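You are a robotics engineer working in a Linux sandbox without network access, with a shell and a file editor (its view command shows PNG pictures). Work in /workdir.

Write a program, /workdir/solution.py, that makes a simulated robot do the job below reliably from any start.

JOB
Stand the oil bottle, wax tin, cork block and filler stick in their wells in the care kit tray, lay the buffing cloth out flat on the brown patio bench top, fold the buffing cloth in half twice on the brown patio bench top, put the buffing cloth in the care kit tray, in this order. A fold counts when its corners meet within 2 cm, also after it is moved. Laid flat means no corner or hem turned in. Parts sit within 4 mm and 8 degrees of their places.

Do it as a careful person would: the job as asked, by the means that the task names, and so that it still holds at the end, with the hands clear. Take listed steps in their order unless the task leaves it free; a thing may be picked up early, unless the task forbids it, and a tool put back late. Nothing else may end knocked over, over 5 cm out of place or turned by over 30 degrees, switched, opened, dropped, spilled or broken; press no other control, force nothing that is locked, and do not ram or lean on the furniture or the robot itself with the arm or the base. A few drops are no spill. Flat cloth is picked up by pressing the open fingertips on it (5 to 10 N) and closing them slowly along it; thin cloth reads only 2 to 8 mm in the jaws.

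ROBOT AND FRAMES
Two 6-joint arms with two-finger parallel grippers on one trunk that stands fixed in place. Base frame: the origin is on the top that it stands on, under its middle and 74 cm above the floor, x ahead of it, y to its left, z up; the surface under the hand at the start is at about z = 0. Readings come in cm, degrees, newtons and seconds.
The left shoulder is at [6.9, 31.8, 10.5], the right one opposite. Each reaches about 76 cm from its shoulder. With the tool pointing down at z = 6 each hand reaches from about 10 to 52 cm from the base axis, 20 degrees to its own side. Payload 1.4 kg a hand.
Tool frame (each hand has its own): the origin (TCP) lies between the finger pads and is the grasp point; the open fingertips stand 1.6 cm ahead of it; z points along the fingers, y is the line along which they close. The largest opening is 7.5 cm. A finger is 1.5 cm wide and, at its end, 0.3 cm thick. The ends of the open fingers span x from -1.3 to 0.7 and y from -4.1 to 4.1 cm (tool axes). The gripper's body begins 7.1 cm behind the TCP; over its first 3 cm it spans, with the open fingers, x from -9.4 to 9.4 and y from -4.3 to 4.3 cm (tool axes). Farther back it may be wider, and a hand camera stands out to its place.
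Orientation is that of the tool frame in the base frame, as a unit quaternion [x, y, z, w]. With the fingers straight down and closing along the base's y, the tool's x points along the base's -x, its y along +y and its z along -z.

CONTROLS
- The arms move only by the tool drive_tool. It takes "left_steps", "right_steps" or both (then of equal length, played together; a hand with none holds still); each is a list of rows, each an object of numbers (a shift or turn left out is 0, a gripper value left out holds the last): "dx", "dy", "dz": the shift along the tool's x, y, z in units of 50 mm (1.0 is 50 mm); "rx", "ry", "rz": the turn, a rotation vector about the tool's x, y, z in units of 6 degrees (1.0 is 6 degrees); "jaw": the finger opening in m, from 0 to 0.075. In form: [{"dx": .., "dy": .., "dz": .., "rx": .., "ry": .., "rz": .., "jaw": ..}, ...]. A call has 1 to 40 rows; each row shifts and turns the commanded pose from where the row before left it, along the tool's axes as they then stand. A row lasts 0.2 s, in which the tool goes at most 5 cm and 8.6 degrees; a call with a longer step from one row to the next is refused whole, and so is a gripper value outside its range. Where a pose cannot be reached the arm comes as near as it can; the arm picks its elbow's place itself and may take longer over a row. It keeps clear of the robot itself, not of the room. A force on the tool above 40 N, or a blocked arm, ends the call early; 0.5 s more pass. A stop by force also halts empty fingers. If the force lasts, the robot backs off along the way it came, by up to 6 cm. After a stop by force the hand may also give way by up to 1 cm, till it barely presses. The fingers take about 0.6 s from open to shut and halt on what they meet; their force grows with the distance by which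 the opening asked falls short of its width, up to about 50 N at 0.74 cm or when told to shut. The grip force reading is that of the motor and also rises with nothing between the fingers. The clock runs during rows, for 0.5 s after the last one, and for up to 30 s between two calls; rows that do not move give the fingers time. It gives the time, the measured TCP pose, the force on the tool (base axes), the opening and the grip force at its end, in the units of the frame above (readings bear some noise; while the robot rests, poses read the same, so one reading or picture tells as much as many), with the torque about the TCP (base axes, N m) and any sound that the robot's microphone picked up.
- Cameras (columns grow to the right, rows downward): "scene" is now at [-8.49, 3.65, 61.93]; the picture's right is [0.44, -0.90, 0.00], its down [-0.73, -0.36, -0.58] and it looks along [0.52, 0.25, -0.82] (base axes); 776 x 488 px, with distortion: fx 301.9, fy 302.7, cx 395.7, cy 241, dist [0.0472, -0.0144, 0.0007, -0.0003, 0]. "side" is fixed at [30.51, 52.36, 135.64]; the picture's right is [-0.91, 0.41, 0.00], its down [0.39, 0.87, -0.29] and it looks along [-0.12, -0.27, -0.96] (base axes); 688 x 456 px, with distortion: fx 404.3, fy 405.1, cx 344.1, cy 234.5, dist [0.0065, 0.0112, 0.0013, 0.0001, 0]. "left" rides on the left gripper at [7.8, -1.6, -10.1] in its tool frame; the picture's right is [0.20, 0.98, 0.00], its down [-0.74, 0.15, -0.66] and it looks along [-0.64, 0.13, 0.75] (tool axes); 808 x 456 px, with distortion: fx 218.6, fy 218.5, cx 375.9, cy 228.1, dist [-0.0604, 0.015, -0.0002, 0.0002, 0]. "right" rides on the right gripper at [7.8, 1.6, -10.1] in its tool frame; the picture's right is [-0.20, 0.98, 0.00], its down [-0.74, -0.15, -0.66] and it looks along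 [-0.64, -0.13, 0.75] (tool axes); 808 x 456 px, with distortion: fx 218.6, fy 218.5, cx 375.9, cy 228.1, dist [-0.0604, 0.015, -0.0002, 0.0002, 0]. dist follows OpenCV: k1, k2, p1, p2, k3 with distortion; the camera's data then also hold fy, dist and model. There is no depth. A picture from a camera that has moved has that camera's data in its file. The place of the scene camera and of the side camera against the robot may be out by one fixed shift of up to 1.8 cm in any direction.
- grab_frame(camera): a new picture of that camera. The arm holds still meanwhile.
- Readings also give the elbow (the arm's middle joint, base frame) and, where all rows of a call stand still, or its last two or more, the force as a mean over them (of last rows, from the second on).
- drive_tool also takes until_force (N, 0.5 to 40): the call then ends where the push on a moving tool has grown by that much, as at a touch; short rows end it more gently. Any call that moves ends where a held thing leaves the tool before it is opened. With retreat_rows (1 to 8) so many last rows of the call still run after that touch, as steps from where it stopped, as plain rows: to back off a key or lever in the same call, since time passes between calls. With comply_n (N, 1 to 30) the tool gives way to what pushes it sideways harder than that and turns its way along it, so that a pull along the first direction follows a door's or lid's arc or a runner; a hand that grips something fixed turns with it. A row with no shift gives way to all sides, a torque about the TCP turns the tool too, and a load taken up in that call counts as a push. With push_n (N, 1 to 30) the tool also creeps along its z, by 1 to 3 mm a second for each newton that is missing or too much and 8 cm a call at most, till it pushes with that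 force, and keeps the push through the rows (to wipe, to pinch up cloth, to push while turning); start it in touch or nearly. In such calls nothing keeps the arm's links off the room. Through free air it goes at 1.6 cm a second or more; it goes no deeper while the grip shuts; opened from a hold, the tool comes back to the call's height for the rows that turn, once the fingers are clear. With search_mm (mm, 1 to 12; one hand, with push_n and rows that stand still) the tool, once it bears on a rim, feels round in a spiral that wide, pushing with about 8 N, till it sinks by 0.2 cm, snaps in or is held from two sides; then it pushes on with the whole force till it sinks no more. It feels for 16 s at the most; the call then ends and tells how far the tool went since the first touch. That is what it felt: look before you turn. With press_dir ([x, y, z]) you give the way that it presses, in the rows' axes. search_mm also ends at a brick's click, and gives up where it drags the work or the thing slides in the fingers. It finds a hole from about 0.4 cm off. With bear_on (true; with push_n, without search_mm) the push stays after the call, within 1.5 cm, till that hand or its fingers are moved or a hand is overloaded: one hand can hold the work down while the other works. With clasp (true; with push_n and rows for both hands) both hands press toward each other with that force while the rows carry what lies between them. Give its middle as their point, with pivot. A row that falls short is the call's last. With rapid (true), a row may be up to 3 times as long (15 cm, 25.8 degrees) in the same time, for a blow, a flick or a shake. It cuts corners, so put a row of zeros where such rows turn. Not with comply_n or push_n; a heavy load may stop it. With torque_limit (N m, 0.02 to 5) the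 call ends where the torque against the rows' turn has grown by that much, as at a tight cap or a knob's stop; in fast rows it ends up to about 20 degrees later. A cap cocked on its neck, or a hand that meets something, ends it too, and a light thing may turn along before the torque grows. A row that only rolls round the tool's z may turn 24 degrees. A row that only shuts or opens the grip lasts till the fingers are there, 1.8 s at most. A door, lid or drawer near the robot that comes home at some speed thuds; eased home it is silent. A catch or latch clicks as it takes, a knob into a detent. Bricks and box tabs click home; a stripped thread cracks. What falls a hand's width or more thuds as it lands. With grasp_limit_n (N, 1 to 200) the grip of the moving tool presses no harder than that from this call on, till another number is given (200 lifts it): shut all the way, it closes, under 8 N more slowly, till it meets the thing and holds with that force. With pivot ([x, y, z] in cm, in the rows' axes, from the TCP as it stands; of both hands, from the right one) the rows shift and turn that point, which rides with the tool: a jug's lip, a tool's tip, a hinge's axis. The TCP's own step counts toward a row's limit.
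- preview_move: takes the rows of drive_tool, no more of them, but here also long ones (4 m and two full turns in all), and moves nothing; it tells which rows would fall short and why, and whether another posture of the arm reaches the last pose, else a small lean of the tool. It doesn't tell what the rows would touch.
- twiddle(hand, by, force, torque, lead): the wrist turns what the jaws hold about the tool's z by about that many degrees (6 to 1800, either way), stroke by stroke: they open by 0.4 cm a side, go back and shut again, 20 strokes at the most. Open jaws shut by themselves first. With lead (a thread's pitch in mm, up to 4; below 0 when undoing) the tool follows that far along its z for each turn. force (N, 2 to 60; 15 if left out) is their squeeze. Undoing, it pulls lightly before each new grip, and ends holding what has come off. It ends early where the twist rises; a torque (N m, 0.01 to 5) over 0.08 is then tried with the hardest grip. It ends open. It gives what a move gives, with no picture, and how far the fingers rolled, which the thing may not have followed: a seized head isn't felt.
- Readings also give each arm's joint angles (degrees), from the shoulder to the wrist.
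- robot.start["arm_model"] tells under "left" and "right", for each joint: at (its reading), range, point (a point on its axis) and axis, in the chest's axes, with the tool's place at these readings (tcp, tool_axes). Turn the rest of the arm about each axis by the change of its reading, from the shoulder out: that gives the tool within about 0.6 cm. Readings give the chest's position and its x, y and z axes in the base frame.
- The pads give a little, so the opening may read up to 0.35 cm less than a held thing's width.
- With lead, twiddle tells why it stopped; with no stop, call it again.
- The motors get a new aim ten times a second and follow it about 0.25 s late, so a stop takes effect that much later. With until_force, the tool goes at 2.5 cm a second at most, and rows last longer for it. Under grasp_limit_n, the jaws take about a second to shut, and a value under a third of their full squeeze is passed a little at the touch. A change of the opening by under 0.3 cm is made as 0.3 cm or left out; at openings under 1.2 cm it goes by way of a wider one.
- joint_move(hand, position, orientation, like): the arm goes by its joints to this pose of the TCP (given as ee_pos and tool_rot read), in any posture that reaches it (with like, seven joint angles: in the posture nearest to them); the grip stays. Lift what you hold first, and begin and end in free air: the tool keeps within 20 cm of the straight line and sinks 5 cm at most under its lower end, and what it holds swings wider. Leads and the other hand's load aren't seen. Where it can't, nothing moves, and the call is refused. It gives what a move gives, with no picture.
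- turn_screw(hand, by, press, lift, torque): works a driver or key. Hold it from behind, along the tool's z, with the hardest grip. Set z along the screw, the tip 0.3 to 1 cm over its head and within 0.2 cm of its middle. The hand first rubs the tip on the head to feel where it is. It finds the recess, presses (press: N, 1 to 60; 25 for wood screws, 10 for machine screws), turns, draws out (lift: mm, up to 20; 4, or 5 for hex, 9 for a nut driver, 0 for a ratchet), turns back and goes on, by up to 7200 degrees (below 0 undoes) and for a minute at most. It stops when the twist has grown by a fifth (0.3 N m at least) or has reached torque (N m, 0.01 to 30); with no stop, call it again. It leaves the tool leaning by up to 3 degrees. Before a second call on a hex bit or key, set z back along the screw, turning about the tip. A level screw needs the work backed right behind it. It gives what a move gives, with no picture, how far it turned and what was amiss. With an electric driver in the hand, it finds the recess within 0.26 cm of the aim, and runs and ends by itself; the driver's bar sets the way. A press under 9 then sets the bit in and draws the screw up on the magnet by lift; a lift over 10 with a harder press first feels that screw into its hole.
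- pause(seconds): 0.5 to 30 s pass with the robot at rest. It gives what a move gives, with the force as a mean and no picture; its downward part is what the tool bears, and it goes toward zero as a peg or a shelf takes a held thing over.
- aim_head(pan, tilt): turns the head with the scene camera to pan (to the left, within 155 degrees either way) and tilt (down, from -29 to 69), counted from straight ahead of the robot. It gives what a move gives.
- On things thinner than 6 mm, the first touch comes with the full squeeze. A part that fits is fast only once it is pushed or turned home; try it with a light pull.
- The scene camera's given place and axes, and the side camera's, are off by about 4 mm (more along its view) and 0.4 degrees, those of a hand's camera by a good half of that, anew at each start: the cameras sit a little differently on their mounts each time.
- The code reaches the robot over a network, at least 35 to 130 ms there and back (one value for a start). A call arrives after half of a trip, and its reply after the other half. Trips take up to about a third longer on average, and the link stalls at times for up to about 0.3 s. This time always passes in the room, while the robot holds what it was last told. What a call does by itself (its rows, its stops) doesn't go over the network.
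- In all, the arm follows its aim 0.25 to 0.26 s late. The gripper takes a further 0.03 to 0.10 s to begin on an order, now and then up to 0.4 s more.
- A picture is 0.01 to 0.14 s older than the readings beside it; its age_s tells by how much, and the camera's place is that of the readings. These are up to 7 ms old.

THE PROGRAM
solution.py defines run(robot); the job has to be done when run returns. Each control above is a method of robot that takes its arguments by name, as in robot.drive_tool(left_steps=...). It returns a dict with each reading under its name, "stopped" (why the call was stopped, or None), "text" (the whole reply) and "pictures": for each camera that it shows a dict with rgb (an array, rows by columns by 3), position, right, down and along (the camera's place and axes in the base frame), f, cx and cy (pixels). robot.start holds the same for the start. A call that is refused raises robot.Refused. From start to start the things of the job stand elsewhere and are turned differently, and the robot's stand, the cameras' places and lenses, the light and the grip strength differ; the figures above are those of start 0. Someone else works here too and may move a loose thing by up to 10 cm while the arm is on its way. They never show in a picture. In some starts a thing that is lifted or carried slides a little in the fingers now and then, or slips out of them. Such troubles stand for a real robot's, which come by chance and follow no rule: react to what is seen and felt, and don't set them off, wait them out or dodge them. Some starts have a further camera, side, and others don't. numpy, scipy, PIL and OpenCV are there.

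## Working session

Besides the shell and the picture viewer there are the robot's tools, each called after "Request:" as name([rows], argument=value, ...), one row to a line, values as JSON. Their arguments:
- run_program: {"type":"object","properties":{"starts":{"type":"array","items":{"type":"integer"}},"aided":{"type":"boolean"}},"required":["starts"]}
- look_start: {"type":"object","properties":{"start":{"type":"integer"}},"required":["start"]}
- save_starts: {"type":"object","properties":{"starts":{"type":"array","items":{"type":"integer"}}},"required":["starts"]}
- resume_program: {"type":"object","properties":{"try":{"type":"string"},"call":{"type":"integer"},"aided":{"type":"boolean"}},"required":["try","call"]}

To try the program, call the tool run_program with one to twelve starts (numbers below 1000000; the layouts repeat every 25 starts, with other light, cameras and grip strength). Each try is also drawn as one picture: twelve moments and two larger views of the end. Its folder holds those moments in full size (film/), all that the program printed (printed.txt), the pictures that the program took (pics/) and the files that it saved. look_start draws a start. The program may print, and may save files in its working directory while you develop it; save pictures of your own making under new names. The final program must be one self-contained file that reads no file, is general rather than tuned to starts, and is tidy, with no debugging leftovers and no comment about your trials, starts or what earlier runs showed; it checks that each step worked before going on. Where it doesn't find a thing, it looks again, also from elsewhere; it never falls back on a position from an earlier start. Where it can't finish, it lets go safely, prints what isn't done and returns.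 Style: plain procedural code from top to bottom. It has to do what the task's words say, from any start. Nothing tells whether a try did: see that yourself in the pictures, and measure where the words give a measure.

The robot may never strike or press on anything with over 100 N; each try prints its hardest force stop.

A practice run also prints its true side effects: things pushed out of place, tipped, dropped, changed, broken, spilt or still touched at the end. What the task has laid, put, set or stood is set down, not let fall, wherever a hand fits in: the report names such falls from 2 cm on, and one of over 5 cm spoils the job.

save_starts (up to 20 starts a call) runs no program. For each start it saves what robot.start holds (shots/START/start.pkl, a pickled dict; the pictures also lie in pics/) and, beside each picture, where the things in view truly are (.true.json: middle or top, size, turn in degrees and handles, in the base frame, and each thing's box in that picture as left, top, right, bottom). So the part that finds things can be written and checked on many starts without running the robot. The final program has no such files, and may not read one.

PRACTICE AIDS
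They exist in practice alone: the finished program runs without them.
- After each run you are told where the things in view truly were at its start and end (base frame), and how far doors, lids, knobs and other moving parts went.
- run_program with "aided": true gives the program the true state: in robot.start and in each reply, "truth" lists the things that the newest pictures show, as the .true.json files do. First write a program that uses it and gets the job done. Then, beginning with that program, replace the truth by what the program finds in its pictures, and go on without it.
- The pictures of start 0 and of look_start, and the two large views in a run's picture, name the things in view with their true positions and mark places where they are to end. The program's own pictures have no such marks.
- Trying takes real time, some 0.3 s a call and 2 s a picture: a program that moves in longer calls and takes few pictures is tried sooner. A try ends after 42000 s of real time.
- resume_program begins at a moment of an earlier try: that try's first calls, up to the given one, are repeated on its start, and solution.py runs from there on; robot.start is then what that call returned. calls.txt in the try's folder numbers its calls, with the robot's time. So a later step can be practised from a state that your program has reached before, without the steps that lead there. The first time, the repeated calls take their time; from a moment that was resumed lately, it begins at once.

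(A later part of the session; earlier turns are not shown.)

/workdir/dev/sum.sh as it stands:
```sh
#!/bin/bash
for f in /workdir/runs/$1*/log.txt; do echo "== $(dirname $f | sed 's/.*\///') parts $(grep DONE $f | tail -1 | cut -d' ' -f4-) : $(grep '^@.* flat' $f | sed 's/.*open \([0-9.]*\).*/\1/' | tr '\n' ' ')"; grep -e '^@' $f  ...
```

```bash
cd /workdir; grep -B7 "TROUBLE.*force on" runs/117_*/log.txt | grep -v STOPPED | sed 's/runs.117_//; s/.log.txt//; s/array//g' | cut -c1-230; echo; grep -B4 "TROUBLE.*out of reach, app" runs/117_*/log.txt | sed 's/runs.117_//; s/.log.txt//; s/array//g; s/hand out of reach, approached as far as the arm can//' | grep -v TROUBLE | cut -c1-260; dev/sum.sh 117_start144; grep -v "^  press" runs/117_start144/log.txt | cut -c1-200 | head -40
```

```text
start139-@17 flat call 509 t 1060 open 0.94 cover 0.96 sides [33.9 35.4 34.4 33.4] gaps [0.  0.6 0.3 3.6]
start139-   C [[53.6, -0.2, 1.3], [19.9, 1.3, 0.8], [19.6, -33.7, 0.5], [50.6, -28.6, 0.1]]
start139-aim left [-0.18  0.47  0.  ] [-0.06  0.13  0.01 -0.09] 74 0.2
start139-aim right [-0.89  0.79  0.  ] [-0.01  0.13  0.06 -0.24] 45 0.2
start139-  press {'left': 2.0, 'right': 7.0} (([ 0.4, -0.1,  0.2]), [1.1, -2.8, 7.0]) (([-0.3, -0.3, -0.4]), [4.2, 0.7, 11.3])
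start139-  press {'right': 2.0, 'left': 7.0} (([ 0.3, -0.3,  0.2]), [-0.3, 0.9, 10.5]) (([-0.2, -0.2, -0.2]), [6.5, -0.1, 7.2])
start139:TROUBLE stopped in row 3 (left hand): the force on the tool passed its limit at 40 N (the readings are from after the stop); the commanded pose is now the measured one
--
start143-@4 flat call 323 t 571 open 0.95 cover 0.96 sides [34.3 35.  33.3 34.3] gaps [1.4 0.2 0.7 0.1]
start143-   C [[20.0, -33.2, 0.2], [21.4, 1.9, 0.1], [56.0, 0.0, 0.1], [54.4, -34.4, 0.6]]
start143-aim left [0.12 0.08 0.  ] [-0.02  0.01 -0.02 -0.26] 75 0.1
start143-aim right [0.36 0.31 0.  ] [ 0.04  0.24 -0.05 -0.97] 42 0.3
start143-  press {'left': 2.0, 'right': 7.0} (([ 0. , -0. ,  0.2]), [1.4, -4.7, 8.9]) (([-0.1, -0.2, -0.3]), [5.6, 1.0, 11.5])
start143-  press {'right': 2.0, 'left': 7.0} (([-0.1, -0.1,  0.2]), [-1.4, 0.1, 10.4]) (([ 0. , -0.3, -0.2]), [-2.0, 0.7, 2.6])
start143:TROUBLE stopped in row 3 (left hand): the force on the tool passed its limit at 41 N (the readings are from after the stop); the commanded pose is now the measured one
start143-@5 flat call 341 t 606 open 0.93 cover 0.94 sides [34.5 34.7 33.  32.6] gaps [0.7 0.2 0.3 0. ]
start143-   C [[20.3, -31.7, 0.2], [20.6, 3.3, 0.1], [55.2, -0.6, 0.1], [54.4, -34.3, 0.6]]
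start143-aim left [0.25 0.07 0.  ] [-0.    0.01 -0.02 -0.08] 76 0.1
start143-aim right [0.39 0.31 0.  ] [-0.01  0.24 -0.03 -0.83] 46 0.4
start143-  press {'left': 2.0, 'right': 7.0} (([0.4, 0.3, 0.2]), [1.0, -1.9, 8.1]) (([ 0.2, -0.4, -0.3]), [-2.1, 1.0, 7.2])
start143-  press {'right': 2.0, 'left': 7.0} (([0.2, 0.5, 0.2]), [-0.4, 0.5, 11.3]) (([ 0.1, -0.3, -0.2]), [2.3, -0.8, 3.3])
start143:TROUBLE stopped in row 4 (left hand): the force on the tool passed its limit at 70 N (the readings are from after the stop); the commanded pose is now the measured one

start140-  press {'left': 4.0, 'right': 4.0} (([-0.2,  0.1,  0.2]), [-2.5, 1.6, 2.8]) (([-0.4, -0.2,  0.1]), [2.0, -2.0, 8.4])
start140-  pinch left [42.6 -4. ] yaw -52 tilt 12 off [-0.3  0.2  0.2] w 0.07
start140-  pinch right [ 21.4 -20.8] yaw -52 tilt 0 off [-0.2 -0.   0.1] w 0.21
start140-SHORT ["left : row 1 (row 1: the arm can't take that pose from this posture; short by 0.0 cm and 4.0 degrees)"] [[41.0, -4.0, 2.0], [20.0, -21.0, 2.0]] [[44.0, 51.0, 0.0, 54.0, 61.0, 88.0, -7.0], [18.0, -19.0, 0.0, 145.0, 52.0, 90.0, 74.0]]
--
start140-  pinch left [41.6 -4. ] yaw -60 tilt 12 off [-0.2  0.2  0.1] w 0.35
start140-  pinch right [ 19.8 -17.4] yaw -45 tilt 24 off [-0.1  0.4  0.5] w 0.32
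start140-apart 29.0 [(0, 0), (15, 15)]
start140-SHORT ["right : row 16 (row 16: the arm would meet the robot's body; short by 0.5 cm and 0.0 degrees)"] [[21.0, -4.0, 4.0], [20.0, -32.0, 4.0]] [[60.0, 24.0, 0.0, 94.0, 57.0, 89.0, 61.0], [-1.0, -6.0, 0.0, 133.0, 62.0, 92.0, -12.0]]
--
start140-  pinch left [28.   1.4] yaw -103 tilt 8 off [-0.2 -0.1  0. ] w 0.24
start140-  pinch right [ 20.2 -27. ] yaw -13 tilt 8 off [-0.1 -0.1  0.1] w 0.24
start140-apart 29.8 [(-90, -90), (0, 0)]
start140-SHORT ["right : row 1 (row 1: the arm would meet the robot's body; short by 0.8 cm and 0.0 degrees)"] [[20.0, -4.0, 3.0], [21.0, -33.0, 3.0]] [[70.0, 30.0, 0.0, 88.0, 59.0, 89.0, -20.0], [-10.0, -6.0, 0.0, 134.0, 58.0, 91.0, -6.0]]
--
start140-  pinch left [24.6 -1.2] yaw -7 tilt 0 off [-0.1 -0.5  0. ] w 0.35
start140-  pinch right [ 20.6 -28.8] yaw -7 tilt 12 off [0.  0.3 0.3] w 0.28
start140-apart 28.2 [(0, 0), (0, 0)]
start140-SHORT ["right : row 1 (row 1: the arm would meet the robot's body; short by 0.7 cm and 0.0 degrees)"] [[21.0, -4.0, 3.0], [21.0, -31.0, 3.0]] [[60.0, 26.0, 0.0, 94.0, 56.0, 89.0, 60.0], [-6.0, -7.0, 0.0, 134.0, 58.0, 89.0, -2.0]]
--
start141-lay [[23.0, 1.0], [20.0, -33.0]] -5 False 
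start141-aim left [-0.22 -0.54  0.  ] [-0.2  -0.05  0.06  0.34] 36 0.3
start141-aim right [ 1.57 -0.1   0.  ] [ 0.03 -0.01 -0.08 -0.13] 45 0.2
start141-SHORT ["right : row 5 (row 5: the arm would meet the robot's body; short by 0.3 cm and 1.0 degrees)"] [[24.0, -2.0, 2.0], [21.0, -30.0, 2.0]] [[56.0, 30.0, 0.0, 90.0, 59.0, 92.0, 51.0], [-4.0, -5.0, 0.0, 135.0, 56.0, 88.0, -1.0]]
--
start145-  pinch left [51.9 -4. ] yaw -23 tilt 28 off [-0.5 -0.6  0.1] w 0.34
start145-apart 23.5 [(15, 15), (0, 0)]
start145-  press {'left': 3.0, 'right': 3.0} (([ 0.1, -0.2,  0.2]), [-0.8, 0.7, 7.6]) (([-0.5,  0. , -0.1]), [-1.1, -1.3, 7.0])
start145-SHORT ["right : row 3 (row 3: the arm would meet the robot's body; short by 0.4 cm and 0.0 degrees)"] [[19.0, -3.0, 2.0], [20.0, -27.0, 2.0]] [[61.0, 21.0, 0.0, 103.0, 52.0, 89.0, 72.0], [8.0, -9.0, 0.0, 139.0, 54.0, 88.0, 7.0]]
--
start145-  pinch right [ 18.8 -27. ] yaw -4 tilt 16 off [-0.1  0.4  0.1] w 0.34
start145-apart 23.8 [(0, 0), (0, 0)]
start145-  press {'left': 3.0, 'right': 3.0} (([ 0.1, -0.1,  0.3]), [-0.5, 0.4, 7.4]) (([-0.1, -0.1,  0.1]), [1.2, 0.4, 6.1])
start145-SHORT ["right : row 3 (row 3: the arm would meet the robot's body; short by 0.4 cm and 1.0 degrees)"] [[21.0, -3.0, 2.0], [22.0, -28.0, 2.0]] [[59.0, 26.0, 0.0, 96.0, 54.0, 89.0, 55.0], [6.0, -9.0, 0.0, 138.0, 53.0, 89.0, 5.0]]
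== 117_start144 parts  : 
     11 TROUBLE the oil bottle isn't in sight
Stopped: the oil bottle isn't in its well: the oil bottle isn't in sight. Not done: stand the oil bottle in its well; stand the wax tin in its well; stand the cork block in its well; stand t
tray [-0.  0.  0.]
known oil bottle 0.38 -0.01
spot oil bottle False 1.22
known wax tin 0.44 0.19
spot wax tin False 1.39
known cork block 0.39 0.02
spot cork block False 1.75
known filler stick 0.47 0.01
spot filler stick False 1.49
plan oil bottle True left 4.8 12 72 3.9 [45.69 33.68  0.  ] [-0.  0.  1.]
hover 0.68 [-0.51  0.73  0.06]
held [0.31 0.5  0.54 0.48] [-0.36  0.26 -0.45] [-0.86  0.11  0.15]
held [0.28 0.38 0.35 0.52] [ 1.25  0.02 -0.51] [-0.01 16.6  -0.34]
off [-0.57  1.02  4.91] [   0.11    2.39 -119.09]
off [-0.04 -0.58  3.61] [   0.79   -1.04 -118.89]
off [0.35 0.19 2.98] [   0.7    -2.33 -119.66]
off [-0.01  0.01  3.06] [  -2.72    0.18 -118.8 ]
down [-0.13  0.32  0.61]
down [-0.13  0.32  0.61]
down [-0.13  0.32  0.61]
down [-0.12  0.27  0.58]
tray [ 0.54 -0.75  0.  ]
known oil bottle 0.48 -0.03
known oil bottle 0.48 -0.03
spot oil bottle False 0.58
spot oil bottle True 0.8
known wax tin 0.71 0.68
known cork block 0.95 0.79
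known filler stick 0.87 0.66
known oil bottle 0.42 -0.01
known oil bottle 0.42 -0.01
spot oil bottle False 0.6
spot oil bottle True 0.77
known oil bottle 0.45 -0.12
known oil bottle 0.46 -0.12
spot oil bottle False 0.58
spot oil bottle True 0.71
TROUBLE the oil bottle isn't in sight
tray [-0.02 -0.    0.  ]
known oil bottle 0.45 -0.03
```

```bash
cd /workdir; wc -l dev/src/*; cat dev/src/76_fold.py
```

```text
    65 dev/src/00_head.py
   247 dev/src/10_geometry.py
    83 dev/src/20_hand.py
   157 dev/src/30_tray.py
   260 dev/src/40_motion.py
   115 dev/src/50_looking.py
   172 dev/src/60_part_sight.py
    91 dev/src/62_parts.py
   214 dev/src/64_stand.py
   144 dev/src/70_cloth.py
   161 dev/src/72_pinch.py
   170 dev/src/74_flatten.py
   221 dev/src/76_fold.py
    19 dev/src/90_run.py
  2119 total
# --------------------------------------------------------------------------- folding and stowing the cloth


def facing_side(shape, angle):
    """The middle of a four-sided shape's side that faces most nearly a heading, that of the side opposite, and
    the heading which the first one faces."""
    corners = four_sides(shape).corners
    middles = (corners + np.roll(corners, -1, 0)) / 2
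    side = np.argmax([unit(middles[k] - middles[k - 2]) @ direction(angle) for k in range(4)])
    return middles[side], middles[side - 2], heading(middles[side] - middles[side - 2])


def centre_on(job, shape, spots, line):
    """Hover over poses on a line across the cloth; gives them shifted to where it reaches equally far on both sides."""
    hover(job, shape, spots, RIDGE_OPENING)
    centred = {}
    for hand, (position, axes) in spots.items():
        left, right = cloth_reach(job, hand, line)
        across = at_height(direction(line + 90), 0)
        shift = (tip_of(tool(job, hand)) - tip_of(spots[hand])) @ across + (left - right) / 2
        job.trace("  centre", hand, round(left, 1), round(right, 1), round(shift, 1))
        centred[hand] = position + across * shift * (abs(shift) < 1.2 and abs(left + right - CLOTH_SIDE) < 2), axes
    return centred


def raise_ridge(job, spots, force, thickness):
    """Pinch up the cloth at these poses, where each hand has to come to hold that thickness."""
    come_to(job, {hand: above(pose, 1.6) for hand, pose in spots.items()})
    pinch(job, spots, dict.fromkeys(spots, force))
    if min(width(job, hand) for hand in spots) < thickness:
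        raise Trouble("the fingers don't get hold of the cloth's middle")


def check_halves(job, spots, line):
    """Lift the pinched line a little; the cloth has to slope down from it equally far on both sides."""
    carry(job, {hand: [at_height(tip_of(pose), 7)] for hand, pose in spots.items()}, step=2)
    note(job, job.robot.pause(seconds=0.5))
    reach = np.array([cloth_reach(job, hand, line) for hand in HANDS])
    job.trace("  tent", reach.round(1).tolist())
    job.hook("tent")
    if np.abs(reach[:, 0] - reach[:, 1]).max() > 1.9:
        raise Trouble("the cloth isn't held by its middle")


def drape(job, spots, line, lane, lean):
    """Lift the cloth by the line between two pinches till its halves hang together, and draw it down towards the robot."""
    check_halves(job, spots, line)
    first, apart = tip_of(spots["left"])[:2], norm((tip_of(spots["left"]) - tip_of(spots["right"]))[:2])

    def move(stops):
        routes = {hand: [] for hand in HANDS}
        for (point, z, share), hand in itertools.product(stops, HANDS):
            angle = line + share * (-89 - line)
            tip = at_height(point + (hand == "right") * (apart + 0.3 + 0.7 * share) * direction(angle), z)
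            axes = rot(at_height(share * lean * direction(angle), 0)) @ rot_z(angle - line) @ spots[hand][1]
            routes[hand].append(nearest_pose(job, hand, tip, axes, job.q[hand]))
        follow(job, joint_paths(job, routes, 2), apart=-1.5)

    start = np.array([46.0, lane])
    move([(first + way * (start - first), z, share) for way, z, share in ((0, 11, 0.2), (0.1, 15, 0.5), (0.3, 19, 0.8), (1, 20, 1))])
    check_grips(job)
    move([(np.array([job.edge + 1.5, lane]), 20, 1)])
    note(job, job.robot.pause(seconds=1))
    job.hook("hang")
    move([(np.array([x, lane]), z, 1) for x, z in ((job.edge + 1.5, 11), (job.edge - 4, 10), (job.edge - 21, 9), (29, 4.5))])
    set_jaws(job, dict.fromkeys(HANDS, [PINCH_OPENING]))
    carry(job, {hand: [tip_of(tool(job, hand)) + (0, side, 5), tip_of(tool(job, hand)) + (3, 4 * side, 9)]
                for hand, side in zip(HANDS, (1, -1))}, step=2)


def see_fold(job, length, breadth):
    """Look at the folded cloth, which has to be a rectangle of about that size."""
    shape = see_cloth(job)
    job.hook("fold", shape)
    quad = four_sides(shape)
    if np.abs(np.sort(quad.sides) - (breadth, breadth, length, length)).max() > 2.2 or quad.gaps.max() > 2.5:
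        raise Trouble("the fold has come out askew")
    return shape


def fold_once(job, shape):
    """Fold the flat cloth by the middles of its side hems; the fold ends up towards the robot."""
    left, right, angle = facing_side(shape, 90)
    line = angle - 180
    spots = {"left": pinch_pose(job, "left", left + 1.6 * direction(line), line),
             "right": pinch_pose(job, "right", right - 1.6 * direction(line), angle)}
    if not all(spots.values()):
        slide(job, shape.middle, shape.middle - (0, 3), 0, {"right": 14 * direction(line)}, 7.5, 5.0)
        raise Trouble("the cloth is out of reach")
    spots = centre_on(job, shape, spots, line)
    # Bearing down draws the far-stretched left arm back a little.
    spots["left"] = nudge(spots["left"], (0.45, 0, 0, 0, 0, 0))
    raise_ridge(job, spots, 7.0, 0.185)
    drape(job, spots, line, left_lane(job), 30)
    return see_fold(job, CLOTH_SIDE, FOLDED_SIDE)


def slide(job, start, goal, turn, touches, opening, force):
    """Press fingertips on the cloth at these offsets from a point, and slide that to a goal with a turn.

    The hands draw apart a little on the way, which keeps the cloth taut.
    """
    def pose(hand, yaw, pitch, share, z=0.1):
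        point = start + share * (goal - start) + rot_z(share * turn)[:2, :2] @ touches[hand] * (1 + 0.12 * share ** 0.7)
        axes = attitude(yaw + (share - 0.5) * turn)
        return nearest_pose(job, hand, at_height(point, z), rot(-pitch * rot_z(bearing(hand, point))[:, 1]) @ axes)

    def options(hand):
        for offset, pitch in itertools.product(range(-60, 61, 30), (0, 20)):
            yaw = bearing(hand, tip_of(pose(hand, 0, 0, 0.5))) + offset
            poses = [pose(hand, yaw, pitch, share) for share in (0, 0.5, 1)]
            twist = max(abs(wrap(yaw_of(p) - yaw - share * turn)) for p, share in zip(poses, (-0.5, 0, 0.5)))
            merit = min(3, clearance(job, hand, poses, opening + 1).min()) - twist / 8 - pitch / 60 - abs(offset) / 600
            yield SimpleNamespace(hand=hand, merit=merit, stance=(hand, yaw, pitch), joints=[must_reach(job, hand, p) for p in poses])

    def merit(choice):
        return sum(option.merit for option in choice) + min(
            4, *(arm_gap(job, {**job.q, **{option.hand: option.joints[k] for option in choice}}) for k in range(3)))

    stances = {option.hand: option.stance for option in max(itertools.product(*map(options, touches)), key=merit)}
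    shares = eased(max(3, norm(goal - start) + 0.22 * abs(turn)) / 1.5 + 1)
    travel(job, {hand: pose(*stance, 0, 3.5) for hand, stance in stances.items()}, dict.fromkeys(stances, opening))
    press(job, {hand: pose(*stance, 0) for hand, stance in stances.items()}, dict.fromkeys(stances, force))
    follow(job, {hand: [must_reach(job, hand, pose(*stance, share)) for share in shares] for hand, stance in stances.items()},
           forces=dict.fromkeys(stances, [force] * len(shares)))
    carry(job, {hand: [tip_of(tool(job, hand)) + 6 * UP] for hand in stances}, step=2)


def fold_again(job, shape):
    """Turn the halved cloth till both hands can get at its middle, and fold it there.

    The left hand lifts the first fold a little, which raises a ridge through both layers for the right hand.
    """
    fold, hems, angle = facing_side(shape, 180)
    for _ in range(3):
        if abs(wrap(angle - 115)) < 7:
            break
        slide(job, (fold + hems) / 2, np.array([37.0, -21.0]), 1.05 * wrap(115 - angle),
              {hand: 3 * direction(angle) + 12 * direction(angle + side) for hand, side in zip(HANDS, (-90, 90))}, 0, 5.0)
        shape = see_fold(job, CLOTH_SIDE, FOLDED_SIDE)
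        fold, hems, angle = facing_side(shape, 125)
    line = wrap(angle - 180)
    # The finger on the side that ends up underneath bears harder, so that the layers don't slip there.
    spots = centre_on(job, shape, {
        "left": tip_pose(at_height(fold + 1.1 * direction(line), 0), attitude(line, 30)),
        "right": tip_pose(at_height(hems - 1.9 * direction(line), 0), rot(at_height(-5 * direction(line), 0)) @ attitude(line, -12))}, line)
    raise_ridge(job, {"left": spots["left"]}, 10.0, 0.185)
    come_to(job, {"left": above(spots["left"], 2.5)})
    raise_ridge(job, {"right": spots["right"]}, 11.0, 0.3)
    job.hook("shut")
    drape(job, spots, line, -13.0, 40)
    return see_fold(job, FOLDED_SIDE, FOLDED_SIDE)


def fold_cloth(job):
    """Lay the cloth flat and fold it twice; a fold that goes wrong is begun again from the flat cloth."""
    job.edge = bench_edge(job)
    for _ in range(2):
        shape = lay_flat(job)
        try:
            return fold_again(job, fold_once(job, shape))
        except Trouble as trouble:
            job.trace("TROUBLE", trouble)
            problem = trouble
            put_cloth_down(job)
    raise Trouble(problem)


def pinch_fold(job, hand, point, angle):
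    """Pinch a fold that faces a heading: one finger stays put on the cloth while the other scoops the fold up."""
    def pose(opening, z=0.1):
        tip = point - (3.2 - opening / 2) * direction(angle)
        return nearest_pose(job, hand, at_height(tip, z + ground_level(job, at_height(tip, 0))), attitude(angle - 90))

    travel(job, {hand: pose(RIDGE_OPENING, 4)}, {hand: RIDGE_OPENING})
    come_to(job, {hand: pose(RIDGE_OPENING, 1.6)})
    press(job, {hand: pose(RIDGE_OPENING, 0)}, {hand: 7.0})
    for _ in range(6):
        openings = np.linspace(width(job, hand), 1.3, 2 + int(max(0, width(job, hand) - 1.3) / 0.45))[1:]
        try:
            follow(job, {hand: [must_reach(job, hand, pose(opening)) for opening in openings]}, {hand: openings}, {hand: [7.0] * len(openings)})
            break
        except Trouble:
            pass
    shut_along(job, {hand: pose(0.6, 0)}, {hand: 5.0}, 0, False)
    if not holds_cloth(job, hand):
        raise Trouble("the fingers don't get hold of the folded cloth")


def stow(job, shape):
    """Turn the folded cloth's last fold towards the tray, and draw it by that fold over the wall into the bay."""
    angle, problem = 180.0, "it doesn't stay in the bay"
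    for _ in range(8):
        try:
            if shape is None:
                park(job)
                view = look_towards(job, job.tray[0] - (0, 10, 0))
                view.hidden = cv2.dilate(yellowness(view), np.ones((7, 7))) > 0.5
                follow_tray(job, view)
                shape = cloth_shape(job, view, 1.0) or see_cloth(job)
                job.hook("stow", shape)
            bay = compose(job.tray, (at_height(BAY_CENTRE, 0), np.eye(3)))
            if np.all(np.abs(place_points(invert(bay), np.c_[shape.outline, np.zeros(len(shape.outline))])[:, :2]) < np.add(BAY_HALF, 0.3)):
                return
            fold, hems, angle = facing_side(shape, angle)
            x, y, _ = place_points(invert(bay), at_height(fold, 0))
            wall, shape = -TRAY_HALF[1], None
            turn = wrap(heading(bay[1][:, 1]) - angle)
            if y < wall and (abs(turn) > 15 or abs(x) > 4 or y > wall - 2.5):
                slide(job, (fold + hems) / 2, place_points(bay, (0, wall - 13, 0))[:2], 1.12 * turn, {"right": np.zeros(2)}, 7.5, 6.0)
                angle += turn
                continue
            pinch_fold(job, "left", fold, angle)
            route = [(x, y - 2, 3.5)] + [(0, along, 7) for along in (wall - 1, wall + 8, 5) if along > y] + [(0, 8, 3)]
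            carry(job, {"left": place_points(bay, route)}, {"left": bay[1] @ DOWN}, 2)
            let_go(job, ["left"], 3.5)
        except Trouble as trouble:
            job.trace("TROUBLE", trouble)
            problem, shape = trouble, None
            let_go(job, [hand for hand in HANDS if tip_of(tool(job, hand))[2] < 10] or ["left"], 3.5)
    raise Trouble(problem)
```

```bash
cd /workdir; cat dev/src/72_pinch.py dev/src/74_flatten.py
```

```text
# --------------------------------------------------------------------------- pinching the cloth


def pinch_pose(job, hand, point, yaw, room=1.2):
    """The most upright clear pose with level fingertips on a point and the tool turned to a heading, or None."""
    level = float(ground_level(job, at_height(point, 0)))
    for pitch in sorted(range(-36, 41, 4), key=lambda pitch: abs(pitch - 1)):
        poses = [tip_pose(at_height(point, level + z), attitude(yaw, pitch)) for z in (0, 4)]
        if all(joints_for(job, hand, pose, 6) is not None for pose in poses) and clearance(job, hand, poses, 5).min() > room:
            return poses[0]
    return None


def pinch_near(job, hand, shape, target, yaw, margin, skews):
    """The cost and pose of the best pinch near a point of the outline, with both fingertips well on the cloth.

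    skews gives the cost of each turn of the tool away from the heading yaw.
    """
    points = shape.points[np.linalg.norm(shape.points - target, axis=1) < 8]
    options = []
    for skew, cost in skews.items():
        across = direction(yaw + skew + 90) * PINCH_OPENING / 2
        fits = np.min([depth_in(shape, points + side * across) for side in (-1, 0, 1)], axis=0) > margin
        if fits.any():
            point = points[np.argmin(np.linalg.norm(points - target, axis=1) + 100 * ~fits)]
            pose = pinch_pose(job, hand, point, yaw + skew)
            if pose:
                failures = sum(norm(point - spot) < 2.5 for spot in job.failed_spots)
                options.append((cost + norm(point - target) + 5 * (1 + pose[1][2, 2]) + 4 * failures, pose))
    return min(options, key=lambda option: option[0], default=(math.inf, None))


def yaw_of(pose):
    return wrap(heading(pose[1][:, 1]) - 90)


def press(job, spots, forces, heights=(1.2, 0.7, 0.3, 0.1), shares=(0.2, 0.5, 0.8, 1)):
    """Bring the fingertips down at these poses and bear down with growing shares of these forces."""
    follow(job, {hand: [must_reach(job, hand, above(pose, z)) for z in (*heights, *[0.1] * len(shares))] for hand, pose in spots.items()},
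           forces={hand: np.r_[np.zeros(len(heights)), shares] * forces[hand] for hand in spots})


def shut_along(job, spots, forces, opening, pressed=True):
    """Close the pressed fingertips slowly to an opening; should a call be stopped, press again and go on."""
    for _ in range(8):
        try:
            if not pressed:
                press(job, spots, forces, (), (0.6, 1))
            steps = 1 + int(max(width(job, hand) - opening for hand in spots) / 0.45)
            return set_jaws(job, {hand: np.linspace(width(job, hand), opening, steps + 1)[1:] if opening else [0] * 3
                                  for hand in spots}, grasp_limit_n=200)
        except Trouble:
            pressed = False


def pinch(job, spots, forces):
    """Press the open fingertips on the cloth at these poses and close them along it, easing off for the last squeeze."""
    press(job, spots, forces)
    shut_along(job, spots, forces, 1.3)
    shut_along(job, spots, dict.fromkeys(spots, 4.0), 0, False)


def holds_cloth(job, hand):
    return 0.185 < width(job, hand) < 3


def check_grips(job):
    if not all(holds_cloth(job, hand) for hand in HANDS):
        raise Trouble("the cloth has slipped from the fingers")


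def let_go(job, hands, opening=PINCH_OPENING, rise=6.0):
    """Open the fingers and lift them off the cloth."""
    set_jaws(job, {hand: [opening] for hand in hands})
    carry(job, {hand: [tip_of(tool(job, hand)) + rise * UP] for hand in hands}, step=2)


def stroke(job, spots, shifts, jaws=None, force=3.0, rise=6.0):
    """Press the fingertips lightly on the cloth at these poses and slide them along the bench."""
    paths = {}
    for hand, pose in spots.items():
        poses = [pose] + [nearest_pose(job, hand, tip_of(pose) + at_height(share * shifts[hand], 0.1), pose[1], job.q[hand])
                          for share in np.linspace(0.2, 1, 5)]
        last = np.argmin(np.r_[clearance(job, hand, poses[1:], PINCH_OPENING + 0.5), 0] > 0.9)
        paths[hand] = [must_reach(job, hand, poses[min(k, last)]) for k in range(1, 6)]
    follow(job, paths, jaws, dict.fromkeys(paths, [force] * 5))
    carry(job, {hand: [tip_of(tool(job, hand)) + rise * UP] for hand in spots}, step=2)


def hover(job, shape, spots, opening):
    """Take the hands over poses on the cloth, and let their cameras correct their aim by its shape, if that is given."""
    travel(job, {hand: above(pose, 4) for hand, pose in spots.items()}, dict.fromkeys(spots, opening))
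    if shape:
        note(job, job.robot.pause(seconds=0.5))
        for hand in spots:
            aim_by_cloth(job, hand, shape)


def take(job, shape, spots, aim=True):
    """Pinch the cloth at these poses; a hand that comes up empty tries again a little further in."""
    job.failed_spots += [tip_of(pose)[:2] for pose in spots.values()]
    hover(job, shape if aim else None, spots, PINCH_OPENING)
    for attempt in range(1, 4):
        come_to(job, {hand: above(pose, 1.6) for hand, pose in spots.items()})
        pinch(job, spots, dict.fromkeys(spots, 7.0))
        spots = {hand: (pose[0] + at_height(0.6 * unit(shape.middle - tip_of(pose)[:2]), 0), pose[1])
                 for hand, pose in spots.items() if not holds_cloth(job, hand)}
        if not spots:
            return
        let_go(job, spots, PINCH_OPENING + 0.4 * attempt, 3.5)
    raise Trouble("the fingers don't get hold of the cloth")


def landing_pose(job, hand, point, yaw):
    """A clear pose with level fingertips on a point, turned from this heading by as little as the arm needs."""
    for turn in sorted(range(-112, 113, 8), key=abs):
        pose = pinch_pose(job, hand, point, yaw + turn, 1.5)
        if pose:
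            return pose
    raise Trouble(f"the {hand} hand can't get down at {np.round(point, 1)}")


def lay_start(landing, way, height, swing=0.0):
    """Where the fingertips wait before they lay the cloth along a way that ends at the landing pose."""
    return tip_of(landing) + at_height(swing * unit(way) - way, height + swing / 4)


def draw_down(job, landings, way, height, swing=0.0):
    """Draw the hanging cloth down along the bench; a swing back first makes its lower edge land further behind."""
    shares, levels = np.array([(0, 0.11, 0.4, 0.69, 0.89, 0.99, 1), (1, 0.91, 0.74, 0.54, 0.3, 0.1, 0)])
    curve = np.c_[np.outer(shares - 1, way), np.maximum(levels * height, 1.5)]
    lengths = np.r_[0, np.cumsum(np.linalg.norm(np.diff(curve, axis=0), axis=1))]
    marks = np.r_[np.arange(0 if swing else 2, lengths[-1] - 4, 3.9), lengths[-1] - np.array([3.5, 1.6, 0.5, 0])]
    offsets = [at_height(share * swing * unit(way) - way, height + swing / 4) for share in (0.62, 0.24) if swing]
    offsets += list(np.array([np.interp(marks, lengths, values) for values in curve.T]).T)
    paths = {}
    for hand, landing in landings.items():
        start, paths[hand] = tool(job, hand), [job.q[hand]]
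        for offset, share in zip(offsets, np.clip((np.arange(len(offsets)) - 1) / (len(offsets) - 4), 0, 1)):
            pose = nearest_pose(job, hand, tip_of(landing) + offset, blend(start, landing, share)[1], paths[hand][-1])
            paths[hand].append(must_reach(job, hand, pose))
    follow(job, {hand: path[1:] for hand, path in paths.items()})


def put_cloth_down(job):
    """After a mishap, lower what the hands may still hold, beside the tray or where they are, and get them clear."""
    for _ in range(4):
        tips = {hand: tip_of(tool(job, hand)) for hand in HANDS}
        high = {hand: tip for hand, tip in tips.items() if width(job, hand) < 3 and tip[2] > 6}
        try:
            if high:
                middle = np.mean(list(high.values()), axis=0)
                shift = at_height((36, -20) if len(high) == 2 or "right" in high else (30, left_lane(job) - 8), middle[2]) - middle
                shift *= middle[1] < 40
                carry(job, {hand: [tip + shift, at_height(tip + shift, 4)] for hand, tip in high.items()},
                      {hand: attitude(bearing(hand, tip + shift), 20) for hand, tip in high.items()})
            low = [hand for hand in HANDS if width(job, hand) < 3 or tip_of(tool(job, hand))[2] < 3]
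            return let_go(job, low) if low else None
        except Trouble:
            pass
    set_jaws(job, {hand: [PINCH_OPENING] for hand in HANDS})
# --------------------------------------------------------------------------- laying the cloth out


def left_lane(job):
    """The y along which the left hand works beside the tray."""
    return min(place_points(job.tray, box_corners((-16.5, 16.5), (-12.8, 12.8), (0,)))[:, 1].min() - 6, -3.0)


def hem_place(job, hand, outward, apart):
    """Where a hand ends up that lays the cloth outward, as far as the left arm reaches, or inward."""
    lane = left_lane(job)
    far = ARM_BASE["left"][0] + math.sqrt(56.5 ** 2 - min(45.0, ARM_BASE["left"][1] - lane) ** 2)
    return np.array([far if outward else 21.5, lane - apart * (hand == "right")])


def round_base(hand, radius, angle, z):
    return at_height(ARM_BASE[hand][:2] + radius * direction(angle), z)


def draw_out(job, shape):
    """Lift the cloth by an outlying tip and draw it out along the bench; gives the way that its tail points."""
    options = []
    for tip, hand in itertools.product(shape.outline[sharp_corners(shape.outline, 150)], HANDS):
        yaw = bearing(hand, tip) + wrap(heading(tip - shape.middle) - bearing(hand, tip), 180)
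        cost, pose = pinch_near(job, hand, shape, tip, yaw, 1.6, {skew: abs(skew) / 30 for skew in range(-75, 76, 25)})
        options.append((cost - norm(tip - shape.middle) + 4 * (hand == "left"), hand, pose))
    _, hand, pose = min(options, key=lambda option: option[0], default=(0, None, None))
    if not pose:
        raise Trouble("the cloth is out of reach")
    take(job, shape, {hand: pose}, aim=False)
    head = np.array((20, -22) if hand == "left" else (24, -36))
    way, landing = head - (53, left_lane(job) - 1), landing_pose(job, hand, head, bearing(hand, head))
    start, finish = bearing(hand, pose[0]), lay_start(landing, way, 47)
    carry(job, {hand: [at_height(tip_of(pose), 20), round_base(hand, 29, start, 55)]}, {hand: attitude(start, 20)}, 3.5)
    arc = [easy_pose(job, hand, round_base(hand, 28, angle, 56), pitch=60) for angle in np.linspace(start, bearing(hand, finish), 4)[1:]]
    follow(job, joint_paths(job, {hand: arc}))
    carry(job, {hand: [finish]}, {hand: landing[1]})
    note(job, job.robot.pause(seconds=2))
    draw_down(job, {hand: landing}, way, 47)
    let_go(job, [hand])
    return -unit(way)


def skew_costs(job, hand, outward):
    """The drawback of each turn of the jaws against the hem: askew they hold badly, and one that the arm
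    can't keep till the end twists the corner."""
    skews = np.arange(-105 if hand == "left" else -45, 106, 15)
    kept = np.array([skew for skew in skews if pinch_pose(job, hand, hem_place(job, hand, outward, 31), skew, 1.5)] + [360])
    return {skew: 1.2 * abs(math.sin(math.radians(2 * skew))) + abs(skew) / 150 + np.abs(kept - skew).min() / 14 for skew in skews}


def plan_lay(job, shape, ends, skews):
    """How the left and the right hand take the cloth at two points of its outline and which way they lay it, or None."""
    yaw = wrap(heading(ends[0] - ends[1]) - 90)
    outward = (shape.middle - ends[0]) @ direction(yaw) < 0
    if abs(yaw) > 120:
        return None
    costs, poses = zip(*(pinch_near(job, hand, shape, end, yaw, 1.2, skews[hand, outward]) for hand, end in zip(HANDS, ends)))
    if not all(poses) or any(arm_gap(job, {hand: must_reach(job, hand, raised(job, hand, pose, height))
                                           for hand, pose in zip(HANDS, poses)}) < 3 for height in (0, 13)):
        return None
    return SimpleNamespace(cost=sum(costs) + (not outward), spots=dict(zip(HANDS, poses)), yaw=yaw, outward=outward, ends=ends)


def choose_hold(job, shape, trail):
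    """The plan to lift the cloth by a corner that has trailed, and as much of a hem beside it as lies open; or None."""
    edge, holds, best = shape.outline, [], (-math.inf, None)
    corners = sharp_corners(edge, 135)
    skews = {key: skew_costs(job, *key) for key in itertools.product(HANDS, (True, False))}
    for first, way in itertools.product(corners, (1, -1)):
        lag = (edge[corners] @ trail).max() - edge[first] @ trail
        for end, bow, at_corner in stretches(edge, corners, first, way):
            length = norm(end - edge[first])
            merit = min(length, CLOTH_SIDE) - 1.2 * max(0, lag - 2) - 2.5 * max(0, bow - 0.9 - 0.04 * length) + 5 * (at_corner and length > 31)
            holds += [(merit + 4 * (length < 31), (edge[first], end)), (merit, (end, edge[first]))]
    for merit, ends in sorted(holds, key=lambda hold: -hold[0]):
        plan = plan_lay(job, shape, ends, skews) if merit - 6 > max(best[0], -5) else None
        if plan and merit - plan.cost > best[0]:
            best = merit - plan.cost, plan
    job.trace("hold", round(best[0], 1))
    return best[1]


def hands_apart(job):
    return norm(tip_of(tool(job, "left")) - tip_of(tool(job, "right")))


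def stretch(job):
    """Draw the right hand away till the taut cloth holds it back; gives the distance between the hands."""
    tip, apart = tip_of(tool(job, "right")), hands_apart(job)
    for extra in np.arange(1.5, 1.25 * CLOTH_SIDE - apart, 1.5):
        carry(job, {"right": [tip - (0, extra, 0)]})
        if apart + extra - hands_apart(job) > 1.3:
            break
    return hands_apart(job)


def lay_out(job, shape, plan):
    """Lift the cloth with both hands, stretch it and draw it down on the bench; gives the way that its tail points."""
    def landings(apart):
        return {hand: landing_pose(job, hand, hem_place(job, hand, plan.outward, apart), yaw_of(plan.spots[hand]) - plan.yaw) for hand in HANDS}

    take(job, shape, plan.spots)
    way = np.array([(24 if plan.outward else 61) - hem_place(job, "left", plan.outward, 0)[0], 0]) * -1
    height, swing = (33, 11) if plan.outward else (35.5, 0)
    spots, routes = landings(max(hands_apart(job) - 1, 17)), {}
    carry(job, {hand: [at_height(tip_of(tool(job, hand)), 13)] for hand in HANDS})
    for hand in HANDS:
        first, last = tip_of(tool(job, hand)), lay_start(spots[hand], way, height, swing)
        routes[hand] = [at_height((first + last) / 2, 27), last]
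    carry(job, routes, {hand: spots[hand][1] for hand in HANDS})
    spots = landings(stretch(job) - 0.3)
    job.trace("apart", round(hands_apart(job), 1), [(round(wrap(yaw_of(plan.spots[h]) - plan.yaw)), round(yaw_of(spots[h]))) for h in HANDS])
    draw_down(job, spots, way, height, swing)
    press(job, spots, dict.fromkeys(HANDS, 3.0), (0.8, 0.3))
    # The inner fingers stay put while the outer ones spread the corners.
    spread = {hand: spots[hand][1][:2, 1] * np.clip(spots[hand][1][:2, 1] @ (2 * np.sign(way[0]), side), -2.4, 2.4)
              for hand, side in zip(HANDS, (1.2, -2.4))}
    stroke(job, spots, spread, dict.fromkeys(HANDS, np.linspace(1.3, PINCH_OPENING + 0.5, 5)))
    return -unit(way)


def smooth_out(job, shape, quad):
    """Stroke the cloth outward over each corner, which also lays a bent one down, while the other hand holds the opposite one."""
    for corners in (quad.corners[[1, 3]], quad.corners[[0, 2]]):
        ways = {hand: unit(corner - corners.mean(0)) for hand, corner in zip(HANDS, corners)}
        spots = {hand: landing_pose(job, hand, corner - 5.5 * ways[hand], bearing(hand, corner)) for hand, corner in zip(HANDS, corners)}
        hover(job, shape if corners[0, 0] < corners[1, 0] else None, spots, 1.3)
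        for stroking, holding in (HANDS, HANDS[::-1]):
            press(job, spots, {stroking: 2.0, holding: 7.0})
            stroke(job, {stroking: spots[stroking]}, {stroking: 5.8 * ways[stroking]}, force=2.0, rise=2.5)
            glide(job, {stroking: [above(spots[stroking], 2.5)], holding: [above(spots[holding], 2.5)]})


def lay_flat(job):
    """Lift and lay the cloth, each time by corners that trailed the time before, till it is seen to lie flat.

    When that brings no gain, a hem or corner is tucked under: then the cloth is turned round, or turned over.
    """
    trail, smoothed, best, stalls = np.zeros(2), 0, 0.0, 0
    for _ in range(18):
        try:
            shape = see_cloth(job)
            job.hook("flat", shape)
            best, stalls = (shape.cover, 0) if shape.cover > best + 0.03 else (best, stalls + 1)
            quad = four_sides(shape) if shape.cover > 0.87 else None
            if quad and (quad.sides.min() < 32 or abs(wrap(heading(quad.corners[0] - quad.corners[1]))) > 15):
                quad = None
            if quad and smoothed and quad.gaps.max() < 1.0 and shape.cover > 0.92 and quad.sides.min() > 33.3:
                return shape
            if quad and smoothed < 2 and quad.gaps.max() < 4:
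                smoothed += 1
                smooth_out(job, shape, quad)
                continue
            turn_over, smoothed = bool(quad) and quad.gaps.max() >= 1.0, 0
            if stalls >= 3 and 0.55 < shape.cover < 0.87 and best < 0.87:
                trail, best = np.zeros(2), 0.0
                job.trace("turn round")
                slide(job, shape.middle, np.array([37.0, -22.0]), -80, {"left": 9 * direction(130), "right": -9 * direction(130)}, 0, 5.0)
                continue
            plan = choose_hold(job, shape, np.array([1.0, 0.0]) if turn_over else trail) if shape.middle[1] < 25 else None
            if plan:
                plan.outward &= not turn_over
                job.trace("lay", np.array(plan.ends).round().tolist(), round(plan.yaw), plan.outward, "OVER" * int(turn_over))
            trail = lay_out(job, shape, plan) if plan else draw_out(job, shape)
            job.failed_spots = []
        except Trouble as trouble:
            job.trace("TROUBLE", trouble)
            put_cloth_down(job)
    raise Trouble("the cloth doesn't come to lie flat")
```

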